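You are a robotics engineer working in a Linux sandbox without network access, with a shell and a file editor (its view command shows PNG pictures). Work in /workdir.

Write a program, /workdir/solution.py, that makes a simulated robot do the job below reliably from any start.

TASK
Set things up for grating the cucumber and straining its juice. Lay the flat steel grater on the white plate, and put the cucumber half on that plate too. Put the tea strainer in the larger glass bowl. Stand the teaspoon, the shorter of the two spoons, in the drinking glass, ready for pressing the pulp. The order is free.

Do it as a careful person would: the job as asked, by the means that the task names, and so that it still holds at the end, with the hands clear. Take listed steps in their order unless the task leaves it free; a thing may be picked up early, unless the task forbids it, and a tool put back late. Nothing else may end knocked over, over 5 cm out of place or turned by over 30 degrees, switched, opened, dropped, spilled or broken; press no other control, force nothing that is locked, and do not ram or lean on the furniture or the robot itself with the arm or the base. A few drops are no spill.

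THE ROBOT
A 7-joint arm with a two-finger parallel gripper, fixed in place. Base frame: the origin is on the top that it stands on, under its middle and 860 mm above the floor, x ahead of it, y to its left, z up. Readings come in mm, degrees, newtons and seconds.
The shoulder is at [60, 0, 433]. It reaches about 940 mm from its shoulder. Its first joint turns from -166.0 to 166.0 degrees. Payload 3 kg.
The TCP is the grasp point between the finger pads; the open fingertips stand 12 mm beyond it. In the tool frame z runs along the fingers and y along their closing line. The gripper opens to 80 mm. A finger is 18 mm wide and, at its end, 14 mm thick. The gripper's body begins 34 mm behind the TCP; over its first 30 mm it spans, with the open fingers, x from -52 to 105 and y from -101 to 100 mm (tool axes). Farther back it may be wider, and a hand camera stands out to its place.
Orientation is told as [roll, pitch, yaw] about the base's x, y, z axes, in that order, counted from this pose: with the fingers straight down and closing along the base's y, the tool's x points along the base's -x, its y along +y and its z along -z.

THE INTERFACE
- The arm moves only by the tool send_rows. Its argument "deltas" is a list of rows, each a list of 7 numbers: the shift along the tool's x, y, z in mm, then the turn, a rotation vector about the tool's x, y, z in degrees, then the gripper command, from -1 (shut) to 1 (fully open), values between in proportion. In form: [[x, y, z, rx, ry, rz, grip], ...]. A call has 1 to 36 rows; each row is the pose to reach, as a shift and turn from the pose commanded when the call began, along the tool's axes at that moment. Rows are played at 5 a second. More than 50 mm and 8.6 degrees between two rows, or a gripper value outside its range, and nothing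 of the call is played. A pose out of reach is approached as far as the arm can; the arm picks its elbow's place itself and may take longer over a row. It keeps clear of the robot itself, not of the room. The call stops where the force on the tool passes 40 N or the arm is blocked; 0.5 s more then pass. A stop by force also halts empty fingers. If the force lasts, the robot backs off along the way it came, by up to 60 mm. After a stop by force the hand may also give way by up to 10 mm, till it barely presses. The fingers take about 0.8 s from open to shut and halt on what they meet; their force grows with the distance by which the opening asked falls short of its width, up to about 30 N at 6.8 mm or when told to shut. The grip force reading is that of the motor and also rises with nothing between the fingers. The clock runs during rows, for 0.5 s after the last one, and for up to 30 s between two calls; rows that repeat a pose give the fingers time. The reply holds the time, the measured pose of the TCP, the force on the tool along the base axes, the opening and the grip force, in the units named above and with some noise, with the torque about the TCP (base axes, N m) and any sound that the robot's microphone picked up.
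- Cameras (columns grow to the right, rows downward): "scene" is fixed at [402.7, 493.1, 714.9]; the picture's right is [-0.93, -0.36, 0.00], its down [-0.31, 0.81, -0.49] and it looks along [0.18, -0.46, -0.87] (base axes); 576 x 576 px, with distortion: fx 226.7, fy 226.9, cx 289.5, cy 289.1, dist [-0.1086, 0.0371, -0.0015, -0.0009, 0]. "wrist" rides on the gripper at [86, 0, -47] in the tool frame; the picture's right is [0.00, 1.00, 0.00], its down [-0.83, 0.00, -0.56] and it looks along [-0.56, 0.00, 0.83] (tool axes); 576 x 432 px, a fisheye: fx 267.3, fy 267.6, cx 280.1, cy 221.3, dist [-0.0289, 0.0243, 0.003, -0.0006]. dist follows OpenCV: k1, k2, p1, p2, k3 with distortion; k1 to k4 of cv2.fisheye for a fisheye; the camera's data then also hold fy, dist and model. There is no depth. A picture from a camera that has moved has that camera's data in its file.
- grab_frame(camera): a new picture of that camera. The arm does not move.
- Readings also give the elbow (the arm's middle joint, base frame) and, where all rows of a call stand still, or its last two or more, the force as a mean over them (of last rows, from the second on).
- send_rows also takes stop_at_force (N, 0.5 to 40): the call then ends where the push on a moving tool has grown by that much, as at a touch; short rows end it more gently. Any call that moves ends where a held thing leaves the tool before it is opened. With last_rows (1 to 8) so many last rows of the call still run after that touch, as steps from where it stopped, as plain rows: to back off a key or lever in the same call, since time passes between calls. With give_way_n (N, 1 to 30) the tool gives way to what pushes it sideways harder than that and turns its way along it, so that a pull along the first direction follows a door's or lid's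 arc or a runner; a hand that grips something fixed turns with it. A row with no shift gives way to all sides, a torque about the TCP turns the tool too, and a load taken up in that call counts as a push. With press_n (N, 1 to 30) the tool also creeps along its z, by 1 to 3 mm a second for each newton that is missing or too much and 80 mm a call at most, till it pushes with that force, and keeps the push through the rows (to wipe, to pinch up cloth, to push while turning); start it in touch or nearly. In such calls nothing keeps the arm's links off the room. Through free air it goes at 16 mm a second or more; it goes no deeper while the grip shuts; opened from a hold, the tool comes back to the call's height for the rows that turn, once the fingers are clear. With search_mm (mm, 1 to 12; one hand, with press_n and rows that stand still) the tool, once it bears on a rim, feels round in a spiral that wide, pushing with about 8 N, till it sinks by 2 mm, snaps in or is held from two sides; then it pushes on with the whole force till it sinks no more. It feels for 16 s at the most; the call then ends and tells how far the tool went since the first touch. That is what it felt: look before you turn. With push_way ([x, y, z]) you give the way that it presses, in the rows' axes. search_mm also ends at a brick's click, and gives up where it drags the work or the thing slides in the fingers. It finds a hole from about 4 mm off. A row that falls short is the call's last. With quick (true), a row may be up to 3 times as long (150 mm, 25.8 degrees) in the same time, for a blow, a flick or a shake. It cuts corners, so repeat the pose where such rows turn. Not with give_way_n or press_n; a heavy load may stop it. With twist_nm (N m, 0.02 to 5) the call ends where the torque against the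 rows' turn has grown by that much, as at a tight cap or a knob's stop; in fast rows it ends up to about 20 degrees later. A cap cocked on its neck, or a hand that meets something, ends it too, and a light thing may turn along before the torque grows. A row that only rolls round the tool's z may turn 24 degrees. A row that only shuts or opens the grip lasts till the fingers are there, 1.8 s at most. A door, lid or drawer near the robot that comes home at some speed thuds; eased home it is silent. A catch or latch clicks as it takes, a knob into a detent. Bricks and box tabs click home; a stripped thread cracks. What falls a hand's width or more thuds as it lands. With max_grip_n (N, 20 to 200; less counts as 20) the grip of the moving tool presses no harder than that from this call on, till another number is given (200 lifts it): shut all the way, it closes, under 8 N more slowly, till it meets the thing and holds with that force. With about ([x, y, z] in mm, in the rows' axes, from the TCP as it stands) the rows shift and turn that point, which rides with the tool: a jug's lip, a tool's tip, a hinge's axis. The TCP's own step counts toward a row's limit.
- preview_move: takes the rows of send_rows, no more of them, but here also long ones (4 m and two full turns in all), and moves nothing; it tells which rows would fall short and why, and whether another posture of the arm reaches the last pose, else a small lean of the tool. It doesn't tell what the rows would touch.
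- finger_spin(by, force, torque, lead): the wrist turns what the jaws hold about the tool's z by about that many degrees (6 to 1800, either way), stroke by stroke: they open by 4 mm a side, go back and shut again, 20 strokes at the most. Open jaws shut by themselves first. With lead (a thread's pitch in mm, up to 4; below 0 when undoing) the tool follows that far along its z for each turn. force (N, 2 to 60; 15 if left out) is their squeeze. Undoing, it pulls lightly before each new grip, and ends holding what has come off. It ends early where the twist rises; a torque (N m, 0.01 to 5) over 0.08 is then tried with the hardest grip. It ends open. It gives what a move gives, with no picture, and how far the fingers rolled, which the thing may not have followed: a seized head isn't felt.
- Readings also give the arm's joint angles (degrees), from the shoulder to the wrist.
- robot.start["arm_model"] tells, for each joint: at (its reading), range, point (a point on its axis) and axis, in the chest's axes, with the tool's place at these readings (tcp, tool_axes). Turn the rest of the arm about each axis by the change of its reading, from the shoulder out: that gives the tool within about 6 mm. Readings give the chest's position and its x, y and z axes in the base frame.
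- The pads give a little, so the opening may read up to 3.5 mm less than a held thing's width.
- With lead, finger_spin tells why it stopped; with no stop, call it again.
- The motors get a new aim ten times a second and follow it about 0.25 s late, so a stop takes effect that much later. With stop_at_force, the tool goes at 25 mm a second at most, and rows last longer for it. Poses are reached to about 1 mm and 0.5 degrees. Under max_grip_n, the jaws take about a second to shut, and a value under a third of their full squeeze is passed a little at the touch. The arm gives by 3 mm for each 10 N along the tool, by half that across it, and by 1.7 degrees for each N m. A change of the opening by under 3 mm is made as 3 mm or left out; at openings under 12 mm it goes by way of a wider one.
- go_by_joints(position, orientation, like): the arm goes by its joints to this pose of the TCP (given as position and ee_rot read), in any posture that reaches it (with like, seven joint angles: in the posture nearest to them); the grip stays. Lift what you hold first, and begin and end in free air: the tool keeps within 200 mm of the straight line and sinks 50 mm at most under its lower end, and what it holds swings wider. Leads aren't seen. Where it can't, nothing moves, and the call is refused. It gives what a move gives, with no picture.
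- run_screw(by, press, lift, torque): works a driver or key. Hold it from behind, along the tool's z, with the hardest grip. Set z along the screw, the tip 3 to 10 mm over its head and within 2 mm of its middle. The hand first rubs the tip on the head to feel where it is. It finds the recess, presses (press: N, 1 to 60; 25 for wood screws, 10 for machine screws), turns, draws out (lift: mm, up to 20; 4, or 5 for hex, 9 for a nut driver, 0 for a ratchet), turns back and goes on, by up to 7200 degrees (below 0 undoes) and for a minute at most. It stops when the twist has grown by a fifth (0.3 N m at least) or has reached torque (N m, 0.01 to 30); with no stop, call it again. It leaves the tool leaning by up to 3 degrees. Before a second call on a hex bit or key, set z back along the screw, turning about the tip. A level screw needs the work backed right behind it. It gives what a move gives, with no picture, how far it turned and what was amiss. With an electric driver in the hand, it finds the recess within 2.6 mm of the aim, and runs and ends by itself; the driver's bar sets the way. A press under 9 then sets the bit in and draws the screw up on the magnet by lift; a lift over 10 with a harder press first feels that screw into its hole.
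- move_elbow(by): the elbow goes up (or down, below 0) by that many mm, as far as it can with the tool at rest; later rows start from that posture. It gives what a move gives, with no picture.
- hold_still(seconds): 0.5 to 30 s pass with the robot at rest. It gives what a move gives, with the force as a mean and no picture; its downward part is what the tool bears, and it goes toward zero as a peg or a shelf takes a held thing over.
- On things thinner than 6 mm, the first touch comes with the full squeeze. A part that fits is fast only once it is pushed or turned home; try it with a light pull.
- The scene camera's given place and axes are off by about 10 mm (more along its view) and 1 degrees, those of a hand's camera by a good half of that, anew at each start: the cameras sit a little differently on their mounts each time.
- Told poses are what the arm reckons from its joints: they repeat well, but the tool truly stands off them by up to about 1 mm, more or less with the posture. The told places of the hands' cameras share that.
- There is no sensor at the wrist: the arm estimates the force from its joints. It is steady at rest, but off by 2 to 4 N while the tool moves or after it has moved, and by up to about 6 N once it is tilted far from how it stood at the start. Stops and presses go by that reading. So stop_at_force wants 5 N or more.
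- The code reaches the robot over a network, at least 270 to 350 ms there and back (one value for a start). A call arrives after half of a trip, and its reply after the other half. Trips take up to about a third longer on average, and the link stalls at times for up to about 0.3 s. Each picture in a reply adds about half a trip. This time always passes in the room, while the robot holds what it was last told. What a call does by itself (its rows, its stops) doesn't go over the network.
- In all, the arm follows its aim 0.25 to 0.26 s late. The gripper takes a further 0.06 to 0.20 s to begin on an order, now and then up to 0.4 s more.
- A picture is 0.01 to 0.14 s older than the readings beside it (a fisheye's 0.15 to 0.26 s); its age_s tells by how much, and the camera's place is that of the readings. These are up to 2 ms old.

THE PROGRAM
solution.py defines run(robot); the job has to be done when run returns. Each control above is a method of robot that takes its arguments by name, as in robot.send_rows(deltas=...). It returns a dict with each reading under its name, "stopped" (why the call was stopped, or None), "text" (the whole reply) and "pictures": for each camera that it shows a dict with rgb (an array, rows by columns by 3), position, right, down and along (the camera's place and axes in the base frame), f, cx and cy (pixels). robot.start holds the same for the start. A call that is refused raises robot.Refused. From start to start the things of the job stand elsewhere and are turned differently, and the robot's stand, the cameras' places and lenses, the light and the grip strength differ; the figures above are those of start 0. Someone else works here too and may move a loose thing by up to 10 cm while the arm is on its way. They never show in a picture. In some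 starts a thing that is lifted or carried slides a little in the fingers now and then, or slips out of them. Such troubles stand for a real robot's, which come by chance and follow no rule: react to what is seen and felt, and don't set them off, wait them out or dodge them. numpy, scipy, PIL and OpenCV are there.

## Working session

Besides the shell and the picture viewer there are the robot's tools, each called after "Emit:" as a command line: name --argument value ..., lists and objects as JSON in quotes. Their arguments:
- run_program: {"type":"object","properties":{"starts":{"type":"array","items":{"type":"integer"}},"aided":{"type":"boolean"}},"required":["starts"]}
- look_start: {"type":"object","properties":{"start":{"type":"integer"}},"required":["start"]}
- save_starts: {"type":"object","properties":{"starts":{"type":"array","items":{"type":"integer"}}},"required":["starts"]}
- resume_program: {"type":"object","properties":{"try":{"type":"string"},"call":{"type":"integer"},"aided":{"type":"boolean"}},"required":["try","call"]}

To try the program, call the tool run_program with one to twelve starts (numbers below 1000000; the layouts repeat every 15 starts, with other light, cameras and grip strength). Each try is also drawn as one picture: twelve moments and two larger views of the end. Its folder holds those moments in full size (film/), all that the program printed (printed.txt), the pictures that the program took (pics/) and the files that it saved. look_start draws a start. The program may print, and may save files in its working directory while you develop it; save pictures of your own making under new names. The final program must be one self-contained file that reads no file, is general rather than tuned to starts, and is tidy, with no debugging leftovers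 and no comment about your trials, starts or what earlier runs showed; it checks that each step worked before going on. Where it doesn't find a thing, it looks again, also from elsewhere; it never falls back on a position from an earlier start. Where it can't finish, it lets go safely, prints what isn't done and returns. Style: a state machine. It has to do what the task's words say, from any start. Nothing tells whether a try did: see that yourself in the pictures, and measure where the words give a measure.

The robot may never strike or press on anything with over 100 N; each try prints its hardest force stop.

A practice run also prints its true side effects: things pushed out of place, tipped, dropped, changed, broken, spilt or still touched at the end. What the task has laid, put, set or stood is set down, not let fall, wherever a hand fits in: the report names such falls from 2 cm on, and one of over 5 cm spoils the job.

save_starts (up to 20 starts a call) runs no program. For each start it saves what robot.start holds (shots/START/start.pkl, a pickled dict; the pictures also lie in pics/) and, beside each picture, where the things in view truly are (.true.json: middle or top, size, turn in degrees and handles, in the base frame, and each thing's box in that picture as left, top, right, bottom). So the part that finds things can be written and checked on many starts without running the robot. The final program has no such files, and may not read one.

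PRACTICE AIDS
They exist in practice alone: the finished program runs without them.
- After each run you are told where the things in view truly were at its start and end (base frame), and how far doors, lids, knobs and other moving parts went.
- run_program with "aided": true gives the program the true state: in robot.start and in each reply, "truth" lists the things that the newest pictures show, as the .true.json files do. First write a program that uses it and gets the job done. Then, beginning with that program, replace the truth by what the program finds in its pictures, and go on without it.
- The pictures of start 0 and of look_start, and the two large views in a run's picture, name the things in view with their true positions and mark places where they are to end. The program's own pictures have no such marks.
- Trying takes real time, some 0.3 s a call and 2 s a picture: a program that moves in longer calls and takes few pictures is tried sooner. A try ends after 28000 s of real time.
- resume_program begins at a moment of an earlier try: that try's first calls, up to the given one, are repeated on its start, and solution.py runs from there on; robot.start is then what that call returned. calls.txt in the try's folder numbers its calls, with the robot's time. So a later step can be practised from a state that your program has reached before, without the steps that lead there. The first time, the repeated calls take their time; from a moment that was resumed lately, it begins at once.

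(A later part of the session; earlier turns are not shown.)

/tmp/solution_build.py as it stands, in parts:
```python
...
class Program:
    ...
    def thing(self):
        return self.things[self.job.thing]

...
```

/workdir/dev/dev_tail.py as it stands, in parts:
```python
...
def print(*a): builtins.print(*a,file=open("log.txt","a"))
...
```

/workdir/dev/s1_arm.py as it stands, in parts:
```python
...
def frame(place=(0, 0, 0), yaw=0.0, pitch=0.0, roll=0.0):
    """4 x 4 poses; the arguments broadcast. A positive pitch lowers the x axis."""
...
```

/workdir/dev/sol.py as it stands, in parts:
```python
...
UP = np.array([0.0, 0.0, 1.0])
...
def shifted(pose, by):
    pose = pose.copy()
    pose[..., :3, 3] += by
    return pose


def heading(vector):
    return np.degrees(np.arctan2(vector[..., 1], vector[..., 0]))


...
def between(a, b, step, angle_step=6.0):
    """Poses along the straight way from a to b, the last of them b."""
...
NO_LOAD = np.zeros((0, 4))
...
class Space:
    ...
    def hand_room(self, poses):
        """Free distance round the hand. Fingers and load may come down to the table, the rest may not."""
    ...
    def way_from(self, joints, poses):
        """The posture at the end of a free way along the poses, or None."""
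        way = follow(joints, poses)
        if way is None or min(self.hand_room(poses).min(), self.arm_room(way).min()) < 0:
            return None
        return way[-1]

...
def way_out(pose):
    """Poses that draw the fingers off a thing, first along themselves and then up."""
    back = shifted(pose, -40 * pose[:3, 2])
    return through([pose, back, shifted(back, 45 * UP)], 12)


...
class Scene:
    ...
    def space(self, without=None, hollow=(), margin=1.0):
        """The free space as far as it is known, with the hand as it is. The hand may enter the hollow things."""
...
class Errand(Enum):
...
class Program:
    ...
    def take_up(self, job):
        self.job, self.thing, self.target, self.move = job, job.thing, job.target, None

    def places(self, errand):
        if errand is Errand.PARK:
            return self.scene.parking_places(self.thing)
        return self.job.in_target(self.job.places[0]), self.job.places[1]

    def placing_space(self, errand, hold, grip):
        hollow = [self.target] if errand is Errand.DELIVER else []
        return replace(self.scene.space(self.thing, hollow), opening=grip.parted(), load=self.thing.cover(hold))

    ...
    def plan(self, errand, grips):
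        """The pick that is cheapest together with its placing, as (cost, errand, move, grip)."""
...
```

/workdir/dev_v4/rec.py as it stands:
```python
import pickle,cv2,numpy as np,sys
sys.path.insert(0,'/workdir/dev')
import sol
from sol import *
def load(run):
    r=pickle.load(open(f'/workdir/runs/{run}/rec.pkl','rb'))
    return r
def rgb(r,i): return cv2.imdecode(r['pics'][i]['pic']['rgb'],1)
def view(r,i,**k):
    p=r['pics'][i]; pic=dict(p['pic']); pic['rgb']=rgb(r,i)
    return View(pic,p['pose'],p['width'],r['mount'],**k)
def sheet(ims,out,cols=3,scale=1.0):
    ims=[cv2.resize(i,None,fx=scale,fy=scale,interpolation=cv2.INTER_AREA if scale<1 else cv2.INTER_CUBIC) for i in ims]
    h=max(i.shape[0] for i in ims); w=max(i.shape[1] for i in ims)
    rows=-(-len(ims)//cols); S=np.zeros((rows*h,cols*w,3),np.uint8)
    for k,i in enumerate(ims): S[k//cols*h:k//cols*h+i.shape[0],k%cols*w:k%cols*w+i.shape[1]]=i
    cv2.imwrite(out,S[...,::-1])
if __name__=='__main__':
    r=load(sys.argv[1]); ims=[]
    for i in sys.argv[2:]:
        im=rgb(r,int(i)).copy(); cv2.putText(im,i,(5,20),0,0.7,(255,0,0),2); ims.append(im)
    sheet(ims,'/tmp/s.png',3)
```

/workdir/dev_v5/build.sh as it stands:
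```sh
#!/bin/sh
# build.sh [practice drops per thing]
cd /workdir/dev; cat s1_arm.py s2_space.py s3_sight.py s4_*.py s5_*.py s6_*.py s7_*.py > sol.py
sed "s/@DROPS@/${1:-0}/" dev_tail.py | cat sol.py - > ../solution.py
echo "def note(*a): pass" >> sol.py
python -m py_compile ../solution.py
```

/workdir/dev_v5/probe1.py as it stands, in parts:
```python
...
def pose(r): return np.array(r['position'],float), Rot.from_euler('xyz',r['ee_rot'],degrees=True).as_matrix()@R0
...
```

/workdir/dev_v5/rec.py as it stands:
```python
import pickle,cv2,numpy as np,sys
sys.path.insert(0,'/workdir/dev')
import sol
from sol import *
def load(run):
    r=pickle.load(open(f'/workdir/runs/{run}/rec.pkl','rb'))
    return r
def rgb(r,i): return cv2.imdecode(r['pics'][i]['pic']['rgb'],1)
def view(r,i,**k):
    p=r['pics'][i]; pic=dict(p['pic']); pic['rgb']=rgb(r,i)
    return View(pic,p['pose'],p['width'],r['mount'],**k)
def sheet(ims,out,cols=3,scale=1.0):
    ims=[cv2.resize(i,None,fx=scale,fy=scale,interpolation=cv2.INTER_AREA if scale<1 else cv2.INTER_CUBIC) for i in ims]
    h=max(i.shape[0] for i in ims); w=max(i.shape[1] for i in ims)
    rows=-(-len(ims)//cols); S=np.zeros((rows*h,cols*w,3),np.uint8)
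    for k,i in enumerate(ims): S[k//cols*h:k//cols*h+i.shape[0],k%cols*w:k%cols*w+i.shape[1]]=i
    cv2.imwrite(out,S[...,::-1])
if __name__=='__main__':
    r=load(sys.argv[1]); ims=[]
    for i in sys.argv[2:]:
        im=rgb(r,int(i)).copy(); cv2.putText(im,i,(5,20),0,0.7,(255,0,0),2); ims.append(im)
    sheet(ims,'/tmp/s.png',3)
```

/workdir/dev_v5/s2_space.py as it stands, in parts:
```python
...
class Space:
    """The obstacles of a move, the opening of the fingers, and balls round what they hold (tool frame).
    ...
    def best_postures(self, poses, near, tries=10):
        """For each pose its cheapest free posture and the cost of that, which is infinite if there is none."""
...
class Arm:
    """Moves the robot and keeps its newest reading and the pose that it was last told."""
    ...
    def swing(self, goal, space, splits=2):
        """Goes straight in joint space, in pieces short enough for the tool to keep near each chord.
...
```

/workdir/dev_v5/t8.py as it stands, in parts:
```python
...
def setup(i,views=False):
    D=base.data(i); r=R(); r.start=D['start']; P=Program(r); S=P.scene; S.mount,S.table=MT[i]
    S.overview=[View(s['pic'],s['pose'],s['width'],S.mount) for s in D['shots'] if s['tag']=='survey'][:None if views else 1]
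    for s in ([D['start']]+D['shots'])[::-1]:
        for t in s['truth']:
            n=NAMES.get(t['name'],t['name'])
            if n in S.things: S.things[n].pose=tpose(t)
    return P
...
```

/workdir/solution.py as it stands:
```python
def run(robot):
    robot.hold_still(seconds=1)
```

View /tmp/s.png

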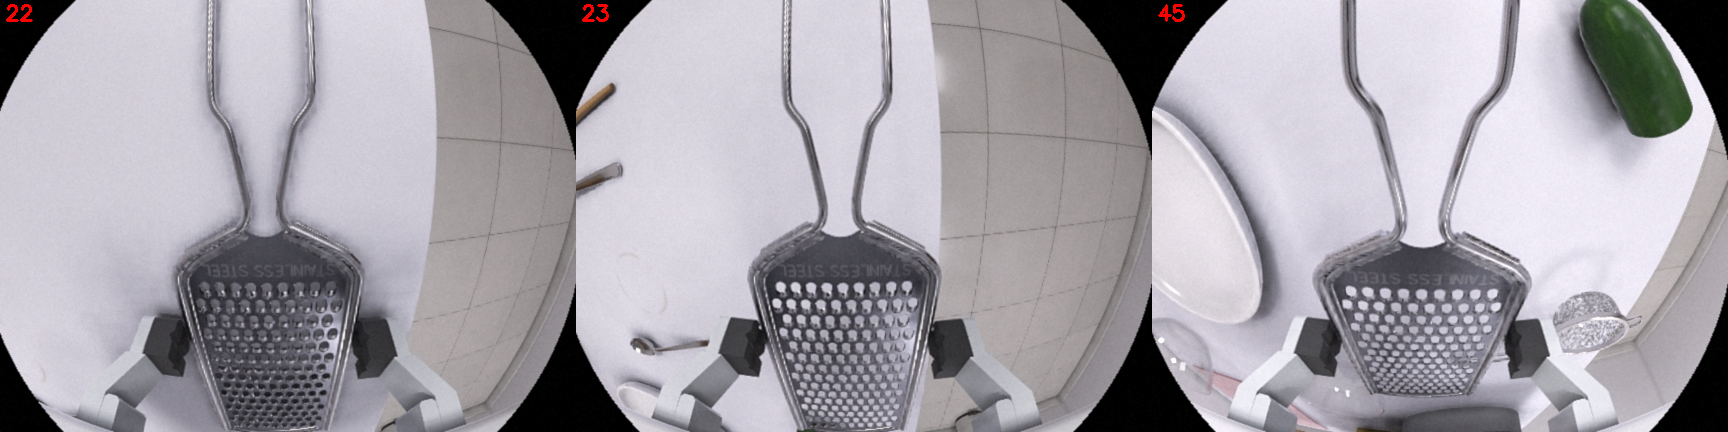

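```bash
cd /workdir/dev && grep -n -e '== LIFT grater' -e '== CARRY grater' ../runs/021_start47/log.txt | head; cat s1_arm.py | sed -n 1,209p; cat > /tmp/shake.py <<'E'

def note(*a): pass
def run(robot):
    arm=Arm(robot); arm.grip=-1; space=Space([])
    home=arm.pose; q0=arm.joints; rng=np.random.default_rng(0)
    for k in range(24):
        goal=frame(rng.uniform([-60,-60,50],[60,60,110]))@frame(home[:3,3],rng.uniform(-60,60),rng.uniform(-30,30),rng.uniform(-30,30))@frame(-home[:3,3])@home
        q,c=space.best_postures(goal[None],arm.joints)
        if not np.isfinite(c[0]) or abs(q[0]-arm.joints).max()>100: continue
        t=arm.reading['t']; d=abs(q[0]-arm.joints).max(); ok=arm.swing(q[0],space)
        print(k,round(d),round(arm.reading['t']-t,1),arm.width,arm.reading['stopped'],np.round(arm.pose[:3,3]))
        if arm.width<30: break
E
cat s1_arm.py s2_space.py /tmp/shake.py > ../solution.py
```

```text
28:== LIFT grater call 59 t 127
30:== CARRY grater call 61 t 130
50:== LIFT grater call 86 t 196
52:== CARRY grater call 88 t 199
import itertools
from dataclasses import dataclass, field, replace
from enum import Enum, auto
from functools import lru_cache, partial

import cv2
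import numpy as np
from scipy.optimize import least_squares
from scipy.sparse.csgraph import dijkstra
from scipy.spatial.transform import Rotation

# Lengths are in mm, angles in degrees, places in the base frame. The table top is z = 0.

UP = np.array([0.0, 0.0, 1.0])


# ---------------------------------------------------------------- geometry

def turn(axis, angle):
    """Rotation matrices about the x, y or z axis (0, 1, 2) for an array of angles."""
    angle = np.radians(angle)
    i, j = (axis + 1) % 3, (axis + 2) % 3
    m = np.zeros(np.shape(angle) + (3, 3))
    m[..., axis, axis] = 1
    m[..., i, i] = m[..., j, j] = np.cos(angle)
    m[..., j, i] = np.sin(angle)
    m[..., i, j] = -np.sin(angle)
    return m


def frame(place=(0, 0, 0), yaw=0.0, pitch=0.0, roll=0.0):
    """4 x 4 poses; the arguments broadcast. A positive pitch lowers the x axis."""
    axes = turn(2, yaw) @ turn(1, pitch) @ turn(0, roll)
    place = np.asarray(place, float)
    pose = np.zeros(np.broadcast_shapes(axes.shape[:-2], place.shape[:-1]) + (4, 4))
    pose[..., :3, :3], pose[..., :3, 3], pose[..., 3, 3] = axes, place, 1
    return pose


def apply(pose, points):
    return np.asarray(points) @ np.swapaxes(pose[..., :3, :3], -1, -2) + pose[..., None, :3, 3]


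def shifted(pose, by):
    pose = pose.copy()
    pose[..., :3, 3] += by
    return pose


def heading(vector):
    return np.degrees(np.arctan2(vector[..., 1], vector[..., 0]))


def unit(angle):
    return turn(2, angle)[..., 0]


def wrap(angle):
    return (angle + 180) % 360 - 180


def length(vector):
    return np.linalg.norm(vector, axis=-1)


def pose_gap(a, b):
    """Distance and angle between two poses."""
    return length(a[:3, 3] - b[:3, 3]), np.degrees(Rotation.from_matrix(a[:3, :3].T @ b[:3, :3]).magnitude())


def between(a, b, step, angle_step=6.0):
    """Poses along the straight way from a to b, the last of them b."""
    distance, angle = pose_gap(a, b)
    count = max(1, int(np.ceil(max(distance / step, angle / angle_step))))
    share = np.arange(1, count + 1)[:, None] / count
    poses = frame(a[:3, 3] + share * (b[:3, 3] - a[:3, 3]))
    spin = Rotation.from_matrix(a[:3, :3].T @ b[:3, :3]).as_rotvec()
    poses[:, :3, :3] = a[:3, :3] @ Rotation.from_rotvec(share * spin).as_matrix()
    return poses


def through(poses, step):
    """Poses along the straight ways from each of the poses to the next."""
    return np.concatenate([between(a, b, step) for a, b in zip(poses, poses[1:])])


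def combinations(*values):
    """One array for each argument; together they run through all combinations."""
    return np.array(list(itertools.product(*values)), float).T


# ---------------------------------------------------------------- the arm

SHOULDER = np.array([60.0, 0.0, 433.0])
UPPER_ARM, FOREARM, ELBOW_OFFSET, WRIST_OFFSET, TOOL_LENGTH = 316.0, 384.0, 82.5, 88.0, 207.0
LINK_STEPS = np.array([[0, 0, 0], [0, 0, 0], [ELBOW_OFFSET, 0, UPPER_ARM], [-ELBOW_OFFSET, 0, FOREARM],
                       [0, 0, 0], [-WRIST_OFFSET, 0, 0], [0, 0, TOOL_LENGTH]])
JOINT_AXES = (2, 1, 2, 1, 2, 1, 2)
JOINT_LOW = np.array([-160, -95, -160, 34, -160, -27, -203])
JOINT_HIGH = np.array([160, 95, 160, 168, 160, 150, 113])
DOWN = frame(pitch=180)
FULL_OPENING = 80.0
FINGERTIP = np.array([9.0, 14.0, 12.0])     # half its width, its thickness, its length beyond the TCP

# Balls (x, y, z, radius) that cover the links, each in the frame of its own joint.
LINK_BALLS = {
    2: [(0, 0, 170, 65), (20, 20, 250, 68), (82, 50, 316, 62)],
    3: [(0, -50, 0, 62), (-60, -10, 70, 66), (-82, 0, 130, 62)],
    4: [(0, 0, -200, 58), (0, 45, -150, 56), (0, 75, -90, 52), (0, 80, -35, 52), (0, 78, 0, 56)],
    5: [(0, 0, 0, 58), (-45, 0, 0, 56), (-88, 0, 20, 50), (-88, 0, -35, 52)],
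}
HAND_BALLS = np.array(
    [(x, y, -46, 12) for x in (-9, 9) for y in np.linspace(-90, 90, 11)]
    + [(0, y, -72, 29) for y in np.linspace(-75, 75, 5)]
    + [(0, 0, -125, 47), (0, -68, -128, 38), (0, 75, -105, 22),
       (94, 0, -59, 21), (68, 0, -76, 11), (48, 0, -87, 12), (-40, 0, -64, 19), (-40, 0, -82, 19)])


def finger_balls(opening):
    return np.array([(x, side * (opening / 2 + y), z, radius) for side in (-1, 1)
                     for x, y, z, radius in [(-3, 7, 5, 7), (3, 7, 5, 7), (0, 8, -6, 9), (0, 14, -17, 10),
                                             (0, 17, -27, 11)]])


def fingertip_corners(opening):
    x, y = combinations((-FINGERTIP[0], FINGERTIP[0]), (-opening / 2 - FINGERTIP[1], opening / 2 + FINGERTIP[1]))
    return np.column_stack([x, y, np.full(4, FINGERTIP[2])])


def link_frames(joints):
    """The frames of the seven joints and of the TCP, for joint angles of shape (..., 7)."""
    joints = np.asarray(joints, float)
    frames = np.zeros(joints.shape[:-1] + (8, 4, 4))
    frames[..., 3, 3] = 1
    axes, place = np.eye(3), SHOULDER
    for i in range(7):
        axes = axes @ turn(JOINT_AXES[i], joints[..., i])
        frames[..., i, :3, :3], frames[..., i, :3, 3] = axes, place
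        place = place + axes @ LINK_STEPS[i]
    frames[..., 7, :3, :3], frames[..., 7, :3, 3] = axes, place
    return frames


def tool_pose(joints):
    return link_frames(joints)[..., 7, :, :]


def postures(poses):
    """All postures that reach each of the poses, by steps of the last joint: (pose index, joints)."""
    last = np.arange(JOINT_LOW[6], JOINT_HIGH[6], 3.0)
    axes = poses[:, None, :3, :3] @ turn(2, -last)
    reach = poses[:, None, :3, 3] - TOOL_LENGTH * axes[..., 2] + WRIST_OFFSET * axes[..., 0] - SHOULDER
    upper, fore = np.hypot(UPPER_ARM, ELBOW_OFFSET), np.hypot(FOREARM, ELBOW_OFFSET)
    bend = ((reach ** 2).sum(-1) - upper ** 2 - fore ** 2) / (2 * upper * fore)
    q4 = np.arccos(np.clip(bend, -1, 1)) + np.arctan(ELBOW_OFFSET / UPPER_ARM) + np.arctan(ELBOW_OFFSET / FOREARM)
    across = ELBOW_OFFSET * (np.cos(q4) - 1) - UPPER_ARM * np.sin(q4)
    along = ELBOW_OFFSET * np.sin(q4) + UPPER_ARM * np.cos(q4) + FOREARM
    local = np.einsum("nkij,nki->nkj", axes, reach)
    sine = -local[..., 1] / across
    index, k = np.nonzero((abs(bend) < 1) & (abs(sine) < 1))
    q5 = np.arcsin(sine[index, k])
    q5, index, k = np.r_[q5, np.pi - q5], np.r_[index, index], np.r_[k, k]
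    q6 = np.arctan2(across[index, k] * np.cos(q5), along[index, k]) - np.arctan2(*local[index, k].T[[0, 2]])
    q4, q5, q6 = np.degrees(q4[index, k]), wrap(np.degrees(q5)), wrap(np.degrees(q6))
    m = axes[index, k] @ turn(1, -q6) @ turn(2, -q5) @ turn(1, -q4)
    sign = np.where(m[:, 2, 0] <= 0, 1, -1)
    q1 = heading(sign[:, None] * m[:, :2, 2])
    q2 = sign * np.degrees(np.arccos(np.clip(m[:, 2, 2], -1, 1)))
    q3 = np.degrees(np.arctan2(sign * m[:, 2, 1], -sign * m[:, 2, 0]))
    joints = np.column_stack([q1, q2, q3, q4, q5, q6, last[k]])
    inside = within_limits(joints)
    return index[inside], joints[inside]


def within_limits(joints, slack=0.0):
    return ((joints > JOINT_LOW - slack) & (joints < JOINT_HIGH + slack)).all(-1)


def awkwardness(joints):
    """Grows as the elbow swings aside, the wrist rolls over or a joint nears its limit."""
    room = np.minimum(joints - JOINT_LOW, JOINT_HIGH - joints)
    swing = joints[..., 2] * np.sin(np.radians(np.maximum(abs(joints[..., 1]), 15)))
    return (swing / 25) ** 2 + (joints[..., 4] / 90) ** 2 + (np.maximum(0, 1 - room / 15) ** 2).sum(-1)


def follow(joints, poses):
    """The postures that the arm takes along rows (least joint motion), or None if it falls short."""
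    joints, way = np.array(joints, float), []
    for pose in poses:
        for _ in range(4):
            frames = link_frames(joints)
            axes, tool = frames[np.arange(7), :3, JOINT_AXES], frames[7]
            jacobian = np.vstack([np.cross(axes, tool[:3, 3] - frames[:7, :3, 3]).T / 1000, axes.T])
            error = np.r_[(pose[:3, 3] - tool[:3, 3]) / 1000, cv2.Rodrigues(pose[:3, :3] @ tool[:3, :3].T)[0][:, 0]]
            if length(error) < 2e-4:
                break
            step = jacobian.T @ np.linalg.solve(jacobian @ jacobian.T + 1e-6 * np.eye(6), error)
            joints = joints + np.degrees(step)
        if length(error) > 3e-3 or not within_limits(joints, slack=3.0):
            return None
        way.append(joints)
    return np.array(way)


def arm_balls(frames):
    """Middles and radii of the balls round the links, for link frames."""
    balls = [np.array(b, float) for b in LINK_BALLS.values()]
    middles = [apply(frames[..., i, :, :], b[:, :3]) for i, b in zip(LINK_BALLS, balls)]
    return np.concatenate(middles, -2), np.concatenate(balls)[:, 3]
```

Emit:
resume_program --try "021_start47" --call 88 --aided true

```text
start 47: the program ran to its end; ended at 257 s after 26 calls; force stops 0; side effects: grater is still touched; picture: runs/026_start47/film.png
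truly, at the start (base frame, mm): grater middle [447.0, -456.0, 2.0], turned -40.0 degrees; plate middle [376.0, -210.0, 11.0], turned -48.0 degrees; cucumber half middle [289.0, -394.0, 19.0], turned -165.0 degrees; tea strainer middle [119.0, -194.0, 24.0], turned -148.0 degrees; large glass bowl middle [384.0, 155.0, 35.0], turned -33.0 degrees; teaspoon middle [593.0, -571.0, 7.0], turned -17.0 degrees; tumbler middle [581.0, -142.0, 46.0], turned 2.0 degrees; oil dropper bottle middle [676.0, 111.0, 610.0], turned -49.0 degrees; oil dropper bottle middle [634.0, 153.0, 610.0], turned -55.0 degrees; clay mask jar middle [740.0, 47.0, 595.0], turned -43.0 degrees; lid middle [619.0, 125.0, 144.0], turned -37.0 degrees; lid middle [740.0, 47.0, 618.0], turned -43.0 degrees; lid middle [676.0, 111.0, 645.0], turned -49.0 degrees; lid middle [634.0, 153.0, 645.0], turned -55.0 degrees; lid middle [556.0, 214.0, 659.0], turned -18.0 degrees; lid middle [708.0, 43.0, 86.0], turned -51.0 degrees
truly, at the end (base frame, mm): grater middle [522.0, -473.0, 103.0], turned -30.0 degrees; plate middle [376.0, -210.0, 11.0], turned -48.0 degrees; cucumber half middle [285.0, -379.0, 20.0], turned -166.0 degrees; tea strainer middle [119.0, -194.0, 24.0], turned -148.0 degrees; teaspoon middle [593.0, -571.0, 7.0], turned -17.0 degrees; tumbler middle [581.0, -142.0, 46.0], turned 2.0 degrees; spoon middle [687.0, -423.0, 9.0], turned 48.0 degrees; mask brush middle [716.0, -480.0, 4.0], turned 53.0 degrees; kitchen scale middle [860.0, -568.0, 9.0], turned -49.0 degrees; kitchen scale tare button middle [831.0, -666.0, 19.0], slid to -0.0 (shut 0.0, open 2.0); dip dish middle [917.0, -342.0, 15.0], turned -45.0 degrees
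truly, parts that move: kettle switch turns from 0 (shut) to 14 (open) degrees: 0 at the start, 0 to 0 on the way, 0 at the end; kettle lid turns from 0 (shut) to 82 (open) degrees: -0 at the start, -0 to -0 on the way, -0 at the end; kitchen scale tare button slides from 0 (shut) to 2 (open) mm: -0 at the start, -0 to -0 on the way, -0 at the end
0 36 2.4 64.0 None [ 501. -454.   64.]
1 99 4.8 64.0 None [ 498. -400.   96.]
2 98 4.7 64.0 None [ 528. -483.  106.]
3 37 2.2 64.0 None [ 461. -436.   64.]
4 75 2.8 64.0 None [ 499. -441.  122.]
5 31 1.8 64.0 None [ 508. -441.   70.]
6 52 2.3 64.0 None [ 484. -380.  119.]
8 27 1.8 64.0 None [ 436. -387.  110.]
9 72 4.4 64.0 None [ 466. -469.   89.]
10 63 2.4 64.0 None [ 474. -463.   68.]
11 47 2.3 64.0 None [ 450. -374.   84.]
12 21 1.6 64.0 None [ 478. -372.   92.]
13 12 1.6 64.0 None [ 539. -432.  107.]
14 66 2.6 64.0 None [ 474. -398.  105.]
15 56 2.6 64.0 None [ 536. -371.   63.]
16 84 3.1 64.0 None [ 443. -370.  116.]
17 59 2.4 64.0 None [ 522. -376.   78.]
18 98 3.5 64.0 None [ 430. -399.   99.]
19 26 1.8 64.0 None [ 516. -426.  118.]
20 78 3.5 64.0 None [ 467. -435.  120.]
21 47 2.3 64.0 None [ 532. -459.   70.]
22 19 1.5 64.0 None [ 522. -419.   80.]
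23 36 1.9 64.0 None [ 540. -443.   96.]
```

```bash
cd /workdir/dev && printf 'def run(robot):\n    robot.hold_still(seconds=1)\n' > ../solution.py
```

```text
(no output)
```

Emit:
resume_program --try "021_start48" --call 122 --aided true

```text
start 48: the program ran to its end; ended at 282 s after 1 calls; force stops 0; side effects: grater is still touched; grater was dropped, not set down; picture: runs/027_start48/film.png
truly, at the start (base frame, mm): grater middle [859.0, -102.0, 2.0], turned 87.0 degrees; plate middle [498.0, 227.0, 11.0], turned -73.0 degrees; cucumber half middle [559.0, -41.0, 19.0], turned -135.0 degrees; tea strainer middle [334.0, -39.0, 24.0], turned -51.0 degrees; large glass bowl middle [236.0, 454.0, 35.0], turned -104.0 degrees; teaspoon middle [706.0, 106.0, 7.0], turned 99.0 degrees; tumbler middle [703.0, 396.0, 46.0], turned -104.0 degrees; small glass bowl middle [250.0, 155.0, 24.0], turned 0.0 degrees
truly, at the end (base frame, mm): grater middle [680.0, 63.0, 86.0], turned 62.0 degrees; plate middle [453.0, 286.0, 11.0], turned -74.0 degrees; cucumber half middle [559.0, -41.0, 19.0], turned -135.0 degrees; tea strainer middle [334.0, -39.0, 24.0], turned -51.0 degrees; large glass bowl middle [236.0, 454.0, 35.0], turned -104.0 degrees; teaspoon middle [707.0, 95.0, 7.0], turned 120.0 degrees; tumbler middle [703.0, 396.0, 46.0], turned -104.0 degrees; spoon middle [885.0, 175.0, 9.0], turned 93.0 degrees; mask brush middle [946.0, 156.0, 4.0], turned 98.0 degrees; small glass bowl middle [250.0, 155.0, 24.0], turned 0.0 degrees; lid middle [570.0, 520.0, 86.0], turned -6.0 degrees
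```

Emit:
resume_program --try "021_start48" --call 157 --aided true

```text
start 48: the program ran to its end; ended at 353 s after 1 calls; force stops 0; side effects: grater was dropped, not set down; grater was let fall 11 cm into its place; picture: runs/028_start48/film.png
truly, at the start (base frame, mm): grater middle [859.0, -102.0, 2.0], turned 87.0 degrees; plate middle [498.0, 227.0, 11.0], turned -73.0 degrees; cucumber half middle [559.0, -41.0, 19.0], turned -135.0 degrees; tea strainer middle [334.0, -39.0, 24.0], turned -51.0 degrees; large glass bowl middle [236.0, 454.0, 35.0], turned -104.0 degrees; teaspoon middle [706.0, 106.0, 7.0], turned 99.0 degrees; tumbler middle [703.0, 396.0, 46.0], turned -104.0 degrees; small glass bowl middle [250.0, 155.0, 24.0], turned 0.0 degrees
truly, at the end (base frame, mm): grater middle [559.0, 10.0, 2.0], turned 95.0 degrees; plate middle [453.0, 286.0, 11.0], turned -74.0 degrees; cucumber half middle [560.0, -42.0, 19.0], turned -136.0 degrees; tea strainer middle [334.0, -39.0, 24.0], turned -51.0 degrees; large glass bowl middle [236.0, 454.0, 35.0], turned -104.0 degrees; teaspoon middle [707.0, 95.0, 7.0], turned 120.0 degrees; tumbler middle [703.0, 396.0, 46.0], turned -104.0 degrees; small glass bowl middle [250.0, 155.0, 24.0], turned 0.0 degrees; spoon middle [885.0, 175.0, 9.0], turned 93.0 degrees
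```

```bash
cd /workdir && cat solution.py && ls dev/s[1-7]_*.py && ls runs | tail -4
```

```text
def run(robot):
    robot.hold_still(seconds=1)
dev/s1_arm.py
dev/s2_space.py
dev/s3_sight.py
dev/s4_things.py
dev/s5_models.py
dev/s6_plan.py
dev/s7_run.py
025_start40
026_start47
027_start48
028_start48
```

Emit:
resume_program --try "021_start48" --call 91 --aided true

```text
start 48: the program ran to its end; ended at 213 s after 1 calls; force stops 0; side effects: grater is still touched; grater was dropped, not set down; grater was let fall 11 cm into its place; picture: runs/029_start48/film.png
truly, at the start (base frame, mm): grater middle [859.0, -102.0, 2.0], turned 87.0 degrees; plate middle [498.0, 227.0, 11.0], turned -73.0 degrees; cucumber half middle [559.0, -41.0, 19.0], turned -135.0 degrees; tea strainer middle [334.0, -39.0, 24.0], turned -51.0 degrees; large glass bowl middle [236.0, 454.0, 35.0], turned -104.0 degrees; teaspoon middle [706.0, 106.0, 7.0], turned 99.0 degrees; tumbler middle [703.0, 396.0, 46.0], turned -104.0 degrees; small glass bowl middle [250.0, 155.0, 24.0], turned 0.0 degrees
truly, at the end (base frame, mm): grater middle [753.0, 190.0, 85.0], turned 56.0 degrees; plate middle [498.0, 227.0, 11.0], turned -73.0 degrees; cucumber half middle [559.0, -41.0, 19.0], turned -135.0 degrees; tea strainer middle [334.0, -39.0, 24.0], turned -51.0 degrees; large glass bowl middle [236.0, 454.0, 35.0], turned -104.0 degrees; teaspoon middle [705.0, 101.0, 7.0], turned 118.0 degrees; tumbler middle [703.0, 396.0, 46.0], turned -104.0 degrees; spoon middle [885.0, 175.0, 9.0], turned 93.0 degrees; mask brush middle [946.0, 156.0, 4.0], turned 98.0 degrees; lid middle [685.0, 530.0, 86.0], turned -6.0 degrees; brown sugar jar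 middle [685.0, 530.0, 45.0], turned -6.0 degrees; lid middle [570.0, 520.0, 86.0], turned -6.0 degrees; gram flour jar middle [570.0, 520.0, 45.0], turned -6.0 degrees; honey jar middle [880.0, 515.0, 48.0], turned 10.0 degrees; dip dish middle [990.0, 395.0, 15.0], turned 0.0 degrees; rose water bottle middle [450.0, 515.0, 74.0], turned 8.0 degrees
```

```bash
cd /workdir/dev && ./build.sh 0 && cp -r /workdir/dev /workdir/dev_v6 2>/dev/null; cat t8.py t23.py t31.py; grep -n -A6 'placing 1.1 DELIVER' ../runs/021_start47/log.txt | cut -c1-170; sed -n 75,100p s3_sight.py
```

```text
from sol import *
import base,time,pickle,sys
MT=pickle.load(open('mt2.pkl','rb'))
NAMES={'spoon':'tablespoon','large glass bowl':'large bowl','tumbler':'drinking glass','small glass bowl':'small bowl','dip dish':'dish','rose water bottle':'bottle'}
def tpose(t): return frame([*t['centre'][:2],0],t['yaw']+(90 if t['name']=='grater' else 0))
class R: pass
def setup(i,views=False):
    D=base.data(i); r=R(); r.start=D['start']; P=Program(r); S=P.scene; S.mount,S.table=MT[i]
    S.overview=[View(s['pic'],s['pose'],s['width'],S.mount) for s in D['shots'] if s['tag']=='survey'][:None if views else 1]
    for s in ([D['start']]+D['shots'])[::-1]:
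        for t in s['truth']:
            n=NAMES.get(t['name'],t['name'])
            if n in S.things: S.things[n].pose=tpose(t)
    return P
def desc(P,cost,errand,move,grip):
    held=np.linalg.inv(move.way[-1])@P.thing.pose; g=np.linalg.inv(held); pl=P.placing(errand,P.places(errand),held,grip,move.posture)
    z=g[:3,2]; W=pl.way[-1]@held
    return W,f"{P.thing.name[:6]} x{grip.point[0]:.0f} y{grip.yaw:.0f} a{np.degrees(np.arctan2(z[0],-z[2])):.0f} b{np.degrees(np.arcsin(z[1])):.0f} cam{'+' if g[0,0]>0 else '-'} c{move.cost:.1f}+{pl.cost:.1f} t{np.degrees(np.arccos(-pl.way[-1][2,2])):.0f}"+(f" s{np.degrees(np.arccos(W[2,2])):.0f}" if 'tea' in P.thing.name else '')
def job(P,j):
    P.take_up(j); out=[]
    for k in range(3):
        j.tries+=1; b=P.plan(Errand.DELIVER,[g for g in j.thing.grips if not g.for_parking])
        if b[0]>AWKWARD*(1+j.thing.handled*j.tries/2): b=min(b,P.plan(Errand.PARK,j.thing.grips),key=lambda p:p[0])
        if b[2] is None: out.append(j.thing.name+' NONE'); break
        W,d=desc(P,*b); out.append(('PARK ' if b[1] is Errand.PARK else '')+d); P.thing.pose=W; P.thing.handled=True
        if b[1] is not Errand.PARK: break
    return ' > '.join(out)
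if __name__=='__main__':
  for i in map(int,sys.argv[1:]):
    P=setup(i,True); t0=time.time()
    print(i,' | '.join(job(P,j) for j in P.jobs),round(time.time()-t0),flush=True)
from t8 import *
class FL(Load):
    def __init__(s,thing,hold): s.thing=thing; s.hold=hold; s.dangles=False; s.marks=None
def carry(P,errand,move,grip):
    S=P.scene; hold=np.linalg.inv(move.way[-1])@P.thing.pose; S.load=FL(P.thing,hold); P.arm.width=grip.width; P.arm.joints=move.posture
    S.view=S.overview[0]; v=S.view; v.opening=grip.width; v.set_mount(S.mount); v.hide(S.load.cover())
    m=P.placing(errand,P.places(errand),hold,grip,move.posture); t0=time.time()
    if errand is Errand.DELIVER: m=from_aside(m,P.target,P.placing_space(errand,hold,grip),S.space(),lambda T:S.shows(P.target,T))
    t1=time.time(); sp=S.space(); ends=tool_pose([move.posture,m.posture])
    cl=[r for r in sp.clutter if sp.clutter_room([r],ends).min()>-20]; out='noroute'
    for shrink in (0,45,2000):
        rt=replace(sp,clutter=[replace(r,margin=r.margin-shrink) for r in cl]).route(move.posture,m.posture)
        if rt is not None:
            Q=np.concatenate([np.linspace(a,b,30) for a,b in zip([move.posture,*rt],rt)]); T=tool_pose(Q); c=S.load.cover()
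            low=(apply(T,c[:,:3])[...,2]-c[:,3]).min(1)
            out=f's{shrink} n{len(rt)} z{low.min():.0f}-{low.max():.0f} drop{len(sp.clutter)-len(cl)}'; break
    d=f"{P.thing.name[:5]}{' PARK' if errand is Errand.PARK else ''} w{len(m.way)} d{length((m.way[0]-m.way[-1])[:2,3]):.0f} {'' if S.shows(P.target,m.way[0]) else 'BLIND '}{out} {t1-t0:.0f}+{time.time()-t1:.0f}s"
    P.thing.pose=m.way[-1]@hold; S.load=None; P.arm.width=80; P.arm.joints=m.posture
    if errand is Errand.DELIVER: P.target.filled=True
    return d
def job2(P,j):
    P.take_up(j); out=[]
    for k in range(3):
        j.tries+=1; b=P.plan(Errand.DELIVER,[g for g in j.thing.grips if not g.for_parking])
        if b[0]>AWKWARD*(1+j.thing.handled*j.tries/2): b=min(b,P.plan(Errand.PARK,j.thing.grips),key=lambda p:p[0])
        if b[2] is None: out.append(j.thing.name+' NONE'); break
        out.append(carry(P,*b[1:])); P.thing.handled=True
        if b[1] is not Errand.PARK: break
    return ' > '.join(out)
if __name__=='__main__':
  for i in map(int,sys.argv[1:]):
    P=setup(i,True); t0=time.time()
    print(i,' | '.join(job2(P,j) for j in P.jobs),round(time.time()-t0),flush=True)
from sol import *
import rec,t8,pickle
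r=rec.load('016_start36')
pl=[x for x in r['rec'] if x['what']=='plan' and x['name']=='teaspoon']
print(len(pl)); x=pl[1]
P=t8.setup(6); S=P.scene; S.mount,S.table=r['mount'],r['table']
for n,p in x['poses'].items():
    S.things[n].pose=p
    print(n,None if p is None else (np.round(p[:3,3]),round(heading(p[:2,0])),round(p[2,2],2)))
P.arm.joints=x['joints']; P.arm.width=80
j=P.jobs[3]; P.take_up(j); S.things['large bowl'].filled=True
places=P.places(Errand.DELIVER)
picks=pick_moves(P.thing,P.thing.grips,S.space_round(P.thing),P.arm.joints,[])
for c,(m,g) in enumerate(picks):
    if c>10: break
    hold=np.linalg.inv(m.way[-1])@P.thing.pose
    sp=P.placing_space(Errand.DELIVER,hold,g)
    poses=places[0]@np.linalg.inv(hold); room=sp.hand_room(poses)
    pl=P.placing(Errand.DELIVER,places,hold,g,m.posture)
    print(c,round(m.cost,1),g.point,(room>0).sum(),room.max().round(1),pl and pl.cost)
    if c<3:
        balls=np.vstack([HAND_BALLS,finger_balls(sp.opening),sp.load]); mid=apply(poses,balls[:,:3])
        for o in sp.obstacles:
            d=(o.distance(mid)-balls[:,3]).min(-1)
            if (d<0).any(): print('   ',np.round(o.pose[:3,3]),o.half,o.heights,o.radius,(d<0).mean().round(2))
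78:   placing 1.1 DELIVER [343, -155, 26] y-60 t0  tool tilt 0 way [[446, -63, 64], [446, -63, 55], [347, -162, 55], [347, -162, 28]] shows True
79-   route shrink 0 None
80-   route shrink 45 None
81-   route shrink 2000 None
82-CARRY: the cucumber half did not get to its place
83-== RECOVER cucumber half call 124 t 265
84-== SIGHT cucumber half call 124 t 265
        "green" and "pink" tell how much a pixel has that colour, "busy" how much sharp detail lies round it,
        and "edges" the strength and doubled direction of the edge through it.
        """
        if kind in ("green", "pink"):
            return self.scaled_field(kind, 1.0)
        return self.scaled_field(kind, float(2 ** (np.clip(np.round(2 * np.log2(350 / distance)), 0, 4) / 2)))

    @lru_cache(maxsize=24)
    def scaled_field(self, kind, scale):
        gray = self.gray()
        lit = gray > 60
        if kind == "edges":
            down, right = np.gradient(blur(gray, 0.9 * np.sqrt(scale)))
            along = (1j * right - down) ** 2
            grain = 3 * np.median(abs(along[lit & (gray < 250)])) + 0.2
            here, around = blur(abs(along), scale), blur(abs(along), 4 * scale)
            return blur(along, scale) / (here + 1e-6) * np.maximum(here - 0.8 * around, 0) / (around + grain)
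        if kind == "busy":
            detail = blur(abs(blur(gray, 0.9) - blur(gray, 2.0)), 1.2 * scale)
            return np.clip((detail - 1.5 * np.median(detail[lit])) / 3, 0, 1)
        red, green, blue = (blur(self.rgb, scale) / np.float32(np.median(self.rgb[lit], axis=0))).transpose(2, 0, 1)
        lead = (np.minimum(green - blue, 2.5 * (green - red) + 0.3 * (green - blue)) if kind == "green"
                else np.minimum(red - green, 2.5 * (blue - green)) - 0.25 * green)
        return np.clip(5 * lead / (green + 0.05) - 0.3, 0, 1)

    def weight(self, points):
```

```bash
cd /workdir/dev && cat > t43.py <<'E'
from sol import *
import rec,t8,t23,time
def rebuild(run,name,k,lay):
    r=rec.load(run); x=[x for x in r['rec'] if x['what']=='plan' and x['name']==name][k]
    P=t8.setup(lay); S=P.scene; S.mount,S.table=r['mount'],r['table']
    for n,p in x['poses'].items(): S.things[n].pose=p
    P.arm.joints=x['joints']; P.arm.width=80
    P.take_up([j for j in P.jobs if j.thing.name==name][0]); return P
if __name__=='__main__':
    P=rebuild('021_start49','tea strainer',1,4); S=P.scene
    b=P.plan(Errand.DELIVER,[g for g in P.thing.grips if not g.for_parking]); hold=np.linalg.inv(b[2].way[-1])@P.thing.pose
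    S.things['large bowl'].pose[:2,3]=520,215
    sp=P.placing_space(Errand.DELIVER,hold,b[3]); places,costs=P.places(Errand.DELIVER)
    poses=places@np.linalg.inv(hold); room=sp.hand_room(poses); ok=room>0; print(ok.sum())
    j,st=sp.best_postures(poses[ok],b[2].posture,5); c=costs[ok]+st
    for i in np.argsort(c)[:25]:
        p=poses[ok][i]; print(round(c[i],1),round(room[ok][i],1),round(heading(places[ok][i][:2,0])),sp.way_from(j[i],between(p,shifted(p,95*UP),20)) is not None,replace(sp,load=NO_LOAD).way_from(j[i],way_out(p)) is not None, np.round(j[i]))
E
python t43.py
```

```text
93
1.1 6.9 0 False False [  4.  40.  19. 127. -11.  32.  31.]
1.1 6.9 -10 False False [  4.  40.  19. 128.  -7.  29.  37.]
1.2 6.9 -20 False False [  4.  40.  20. 128.  -2.  27.  43.]
1.2 6.9 -30 False False [  4.  41.  20. 128.   2.  24.  49.]
1.3 6.9 -40 False False [  4.  41.  20. 129.   6.  21.  55.]
1.4 6.9 60 True True [  9.  39.  13. 126. -35.  35.  -8.]
1.4 6.9 70 True True [  9.  39.  12. 126. -40.  34. -14.]
1.4 4.0 -90 False False [  4.  44.  23. 129.  16.   3.  94.]
1.5 6.9 80 True True [  9.  39.  11. 125. -45.  33. -20.]
1.5 6.9 90 True True [ 10.  39.  10. 125. -49.  32. -26.]
1.6 5.3 -50 False False [  7.  41.  19. 128.  15.  18.  58.]
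1.7 0.9 -60 False False [  7.  41.  20. 128.  19.  15.  64.]
5.2 8.1 -50 False False [ -3.  43.  22. 121.  33.  40.  37.]
5.3 7.1 -40 False False [-12.  47.  31. 119.  13.  43.  43.]
5.3 7.8 -60 False False [-10.  45.  30. 124.  33.  32.  43.]
5.4 10.2 -70 False False [ -8.  44.  29. 125.  47.  27.  40.]
5.6 10.2 -20 False False [ -2.  46.  22. 114.   9.  55.  31.]
5.7 8.5 -30 False False [  2.  44.  18. 116.  21.  51.  31.]
5.8 15.3 -80 False False [-12.  46.  34. 126.  55.  19.  40.]
6.2 19.4 -90 False False [ -4.  43.  28. 124.  77.  20.  31.]
6.2 16.3 -110 True True [ -11.   55.   19.  126.  -60.  -25. -191.]
6.9 19.4 -100 False True [ -14.   59.   21.  112. -106.  -22. -155.]
7.1 10.4 160 False True [  71.   57.  -30.  131.   42.  -20. -146.]
7.1 7.8 150 True True [   2.   41.   23.  125. -108.   45.  -32.]
7.2 8.1 140 True True [ -11.   48.   38.  125. -105.   59.  -32.]
```

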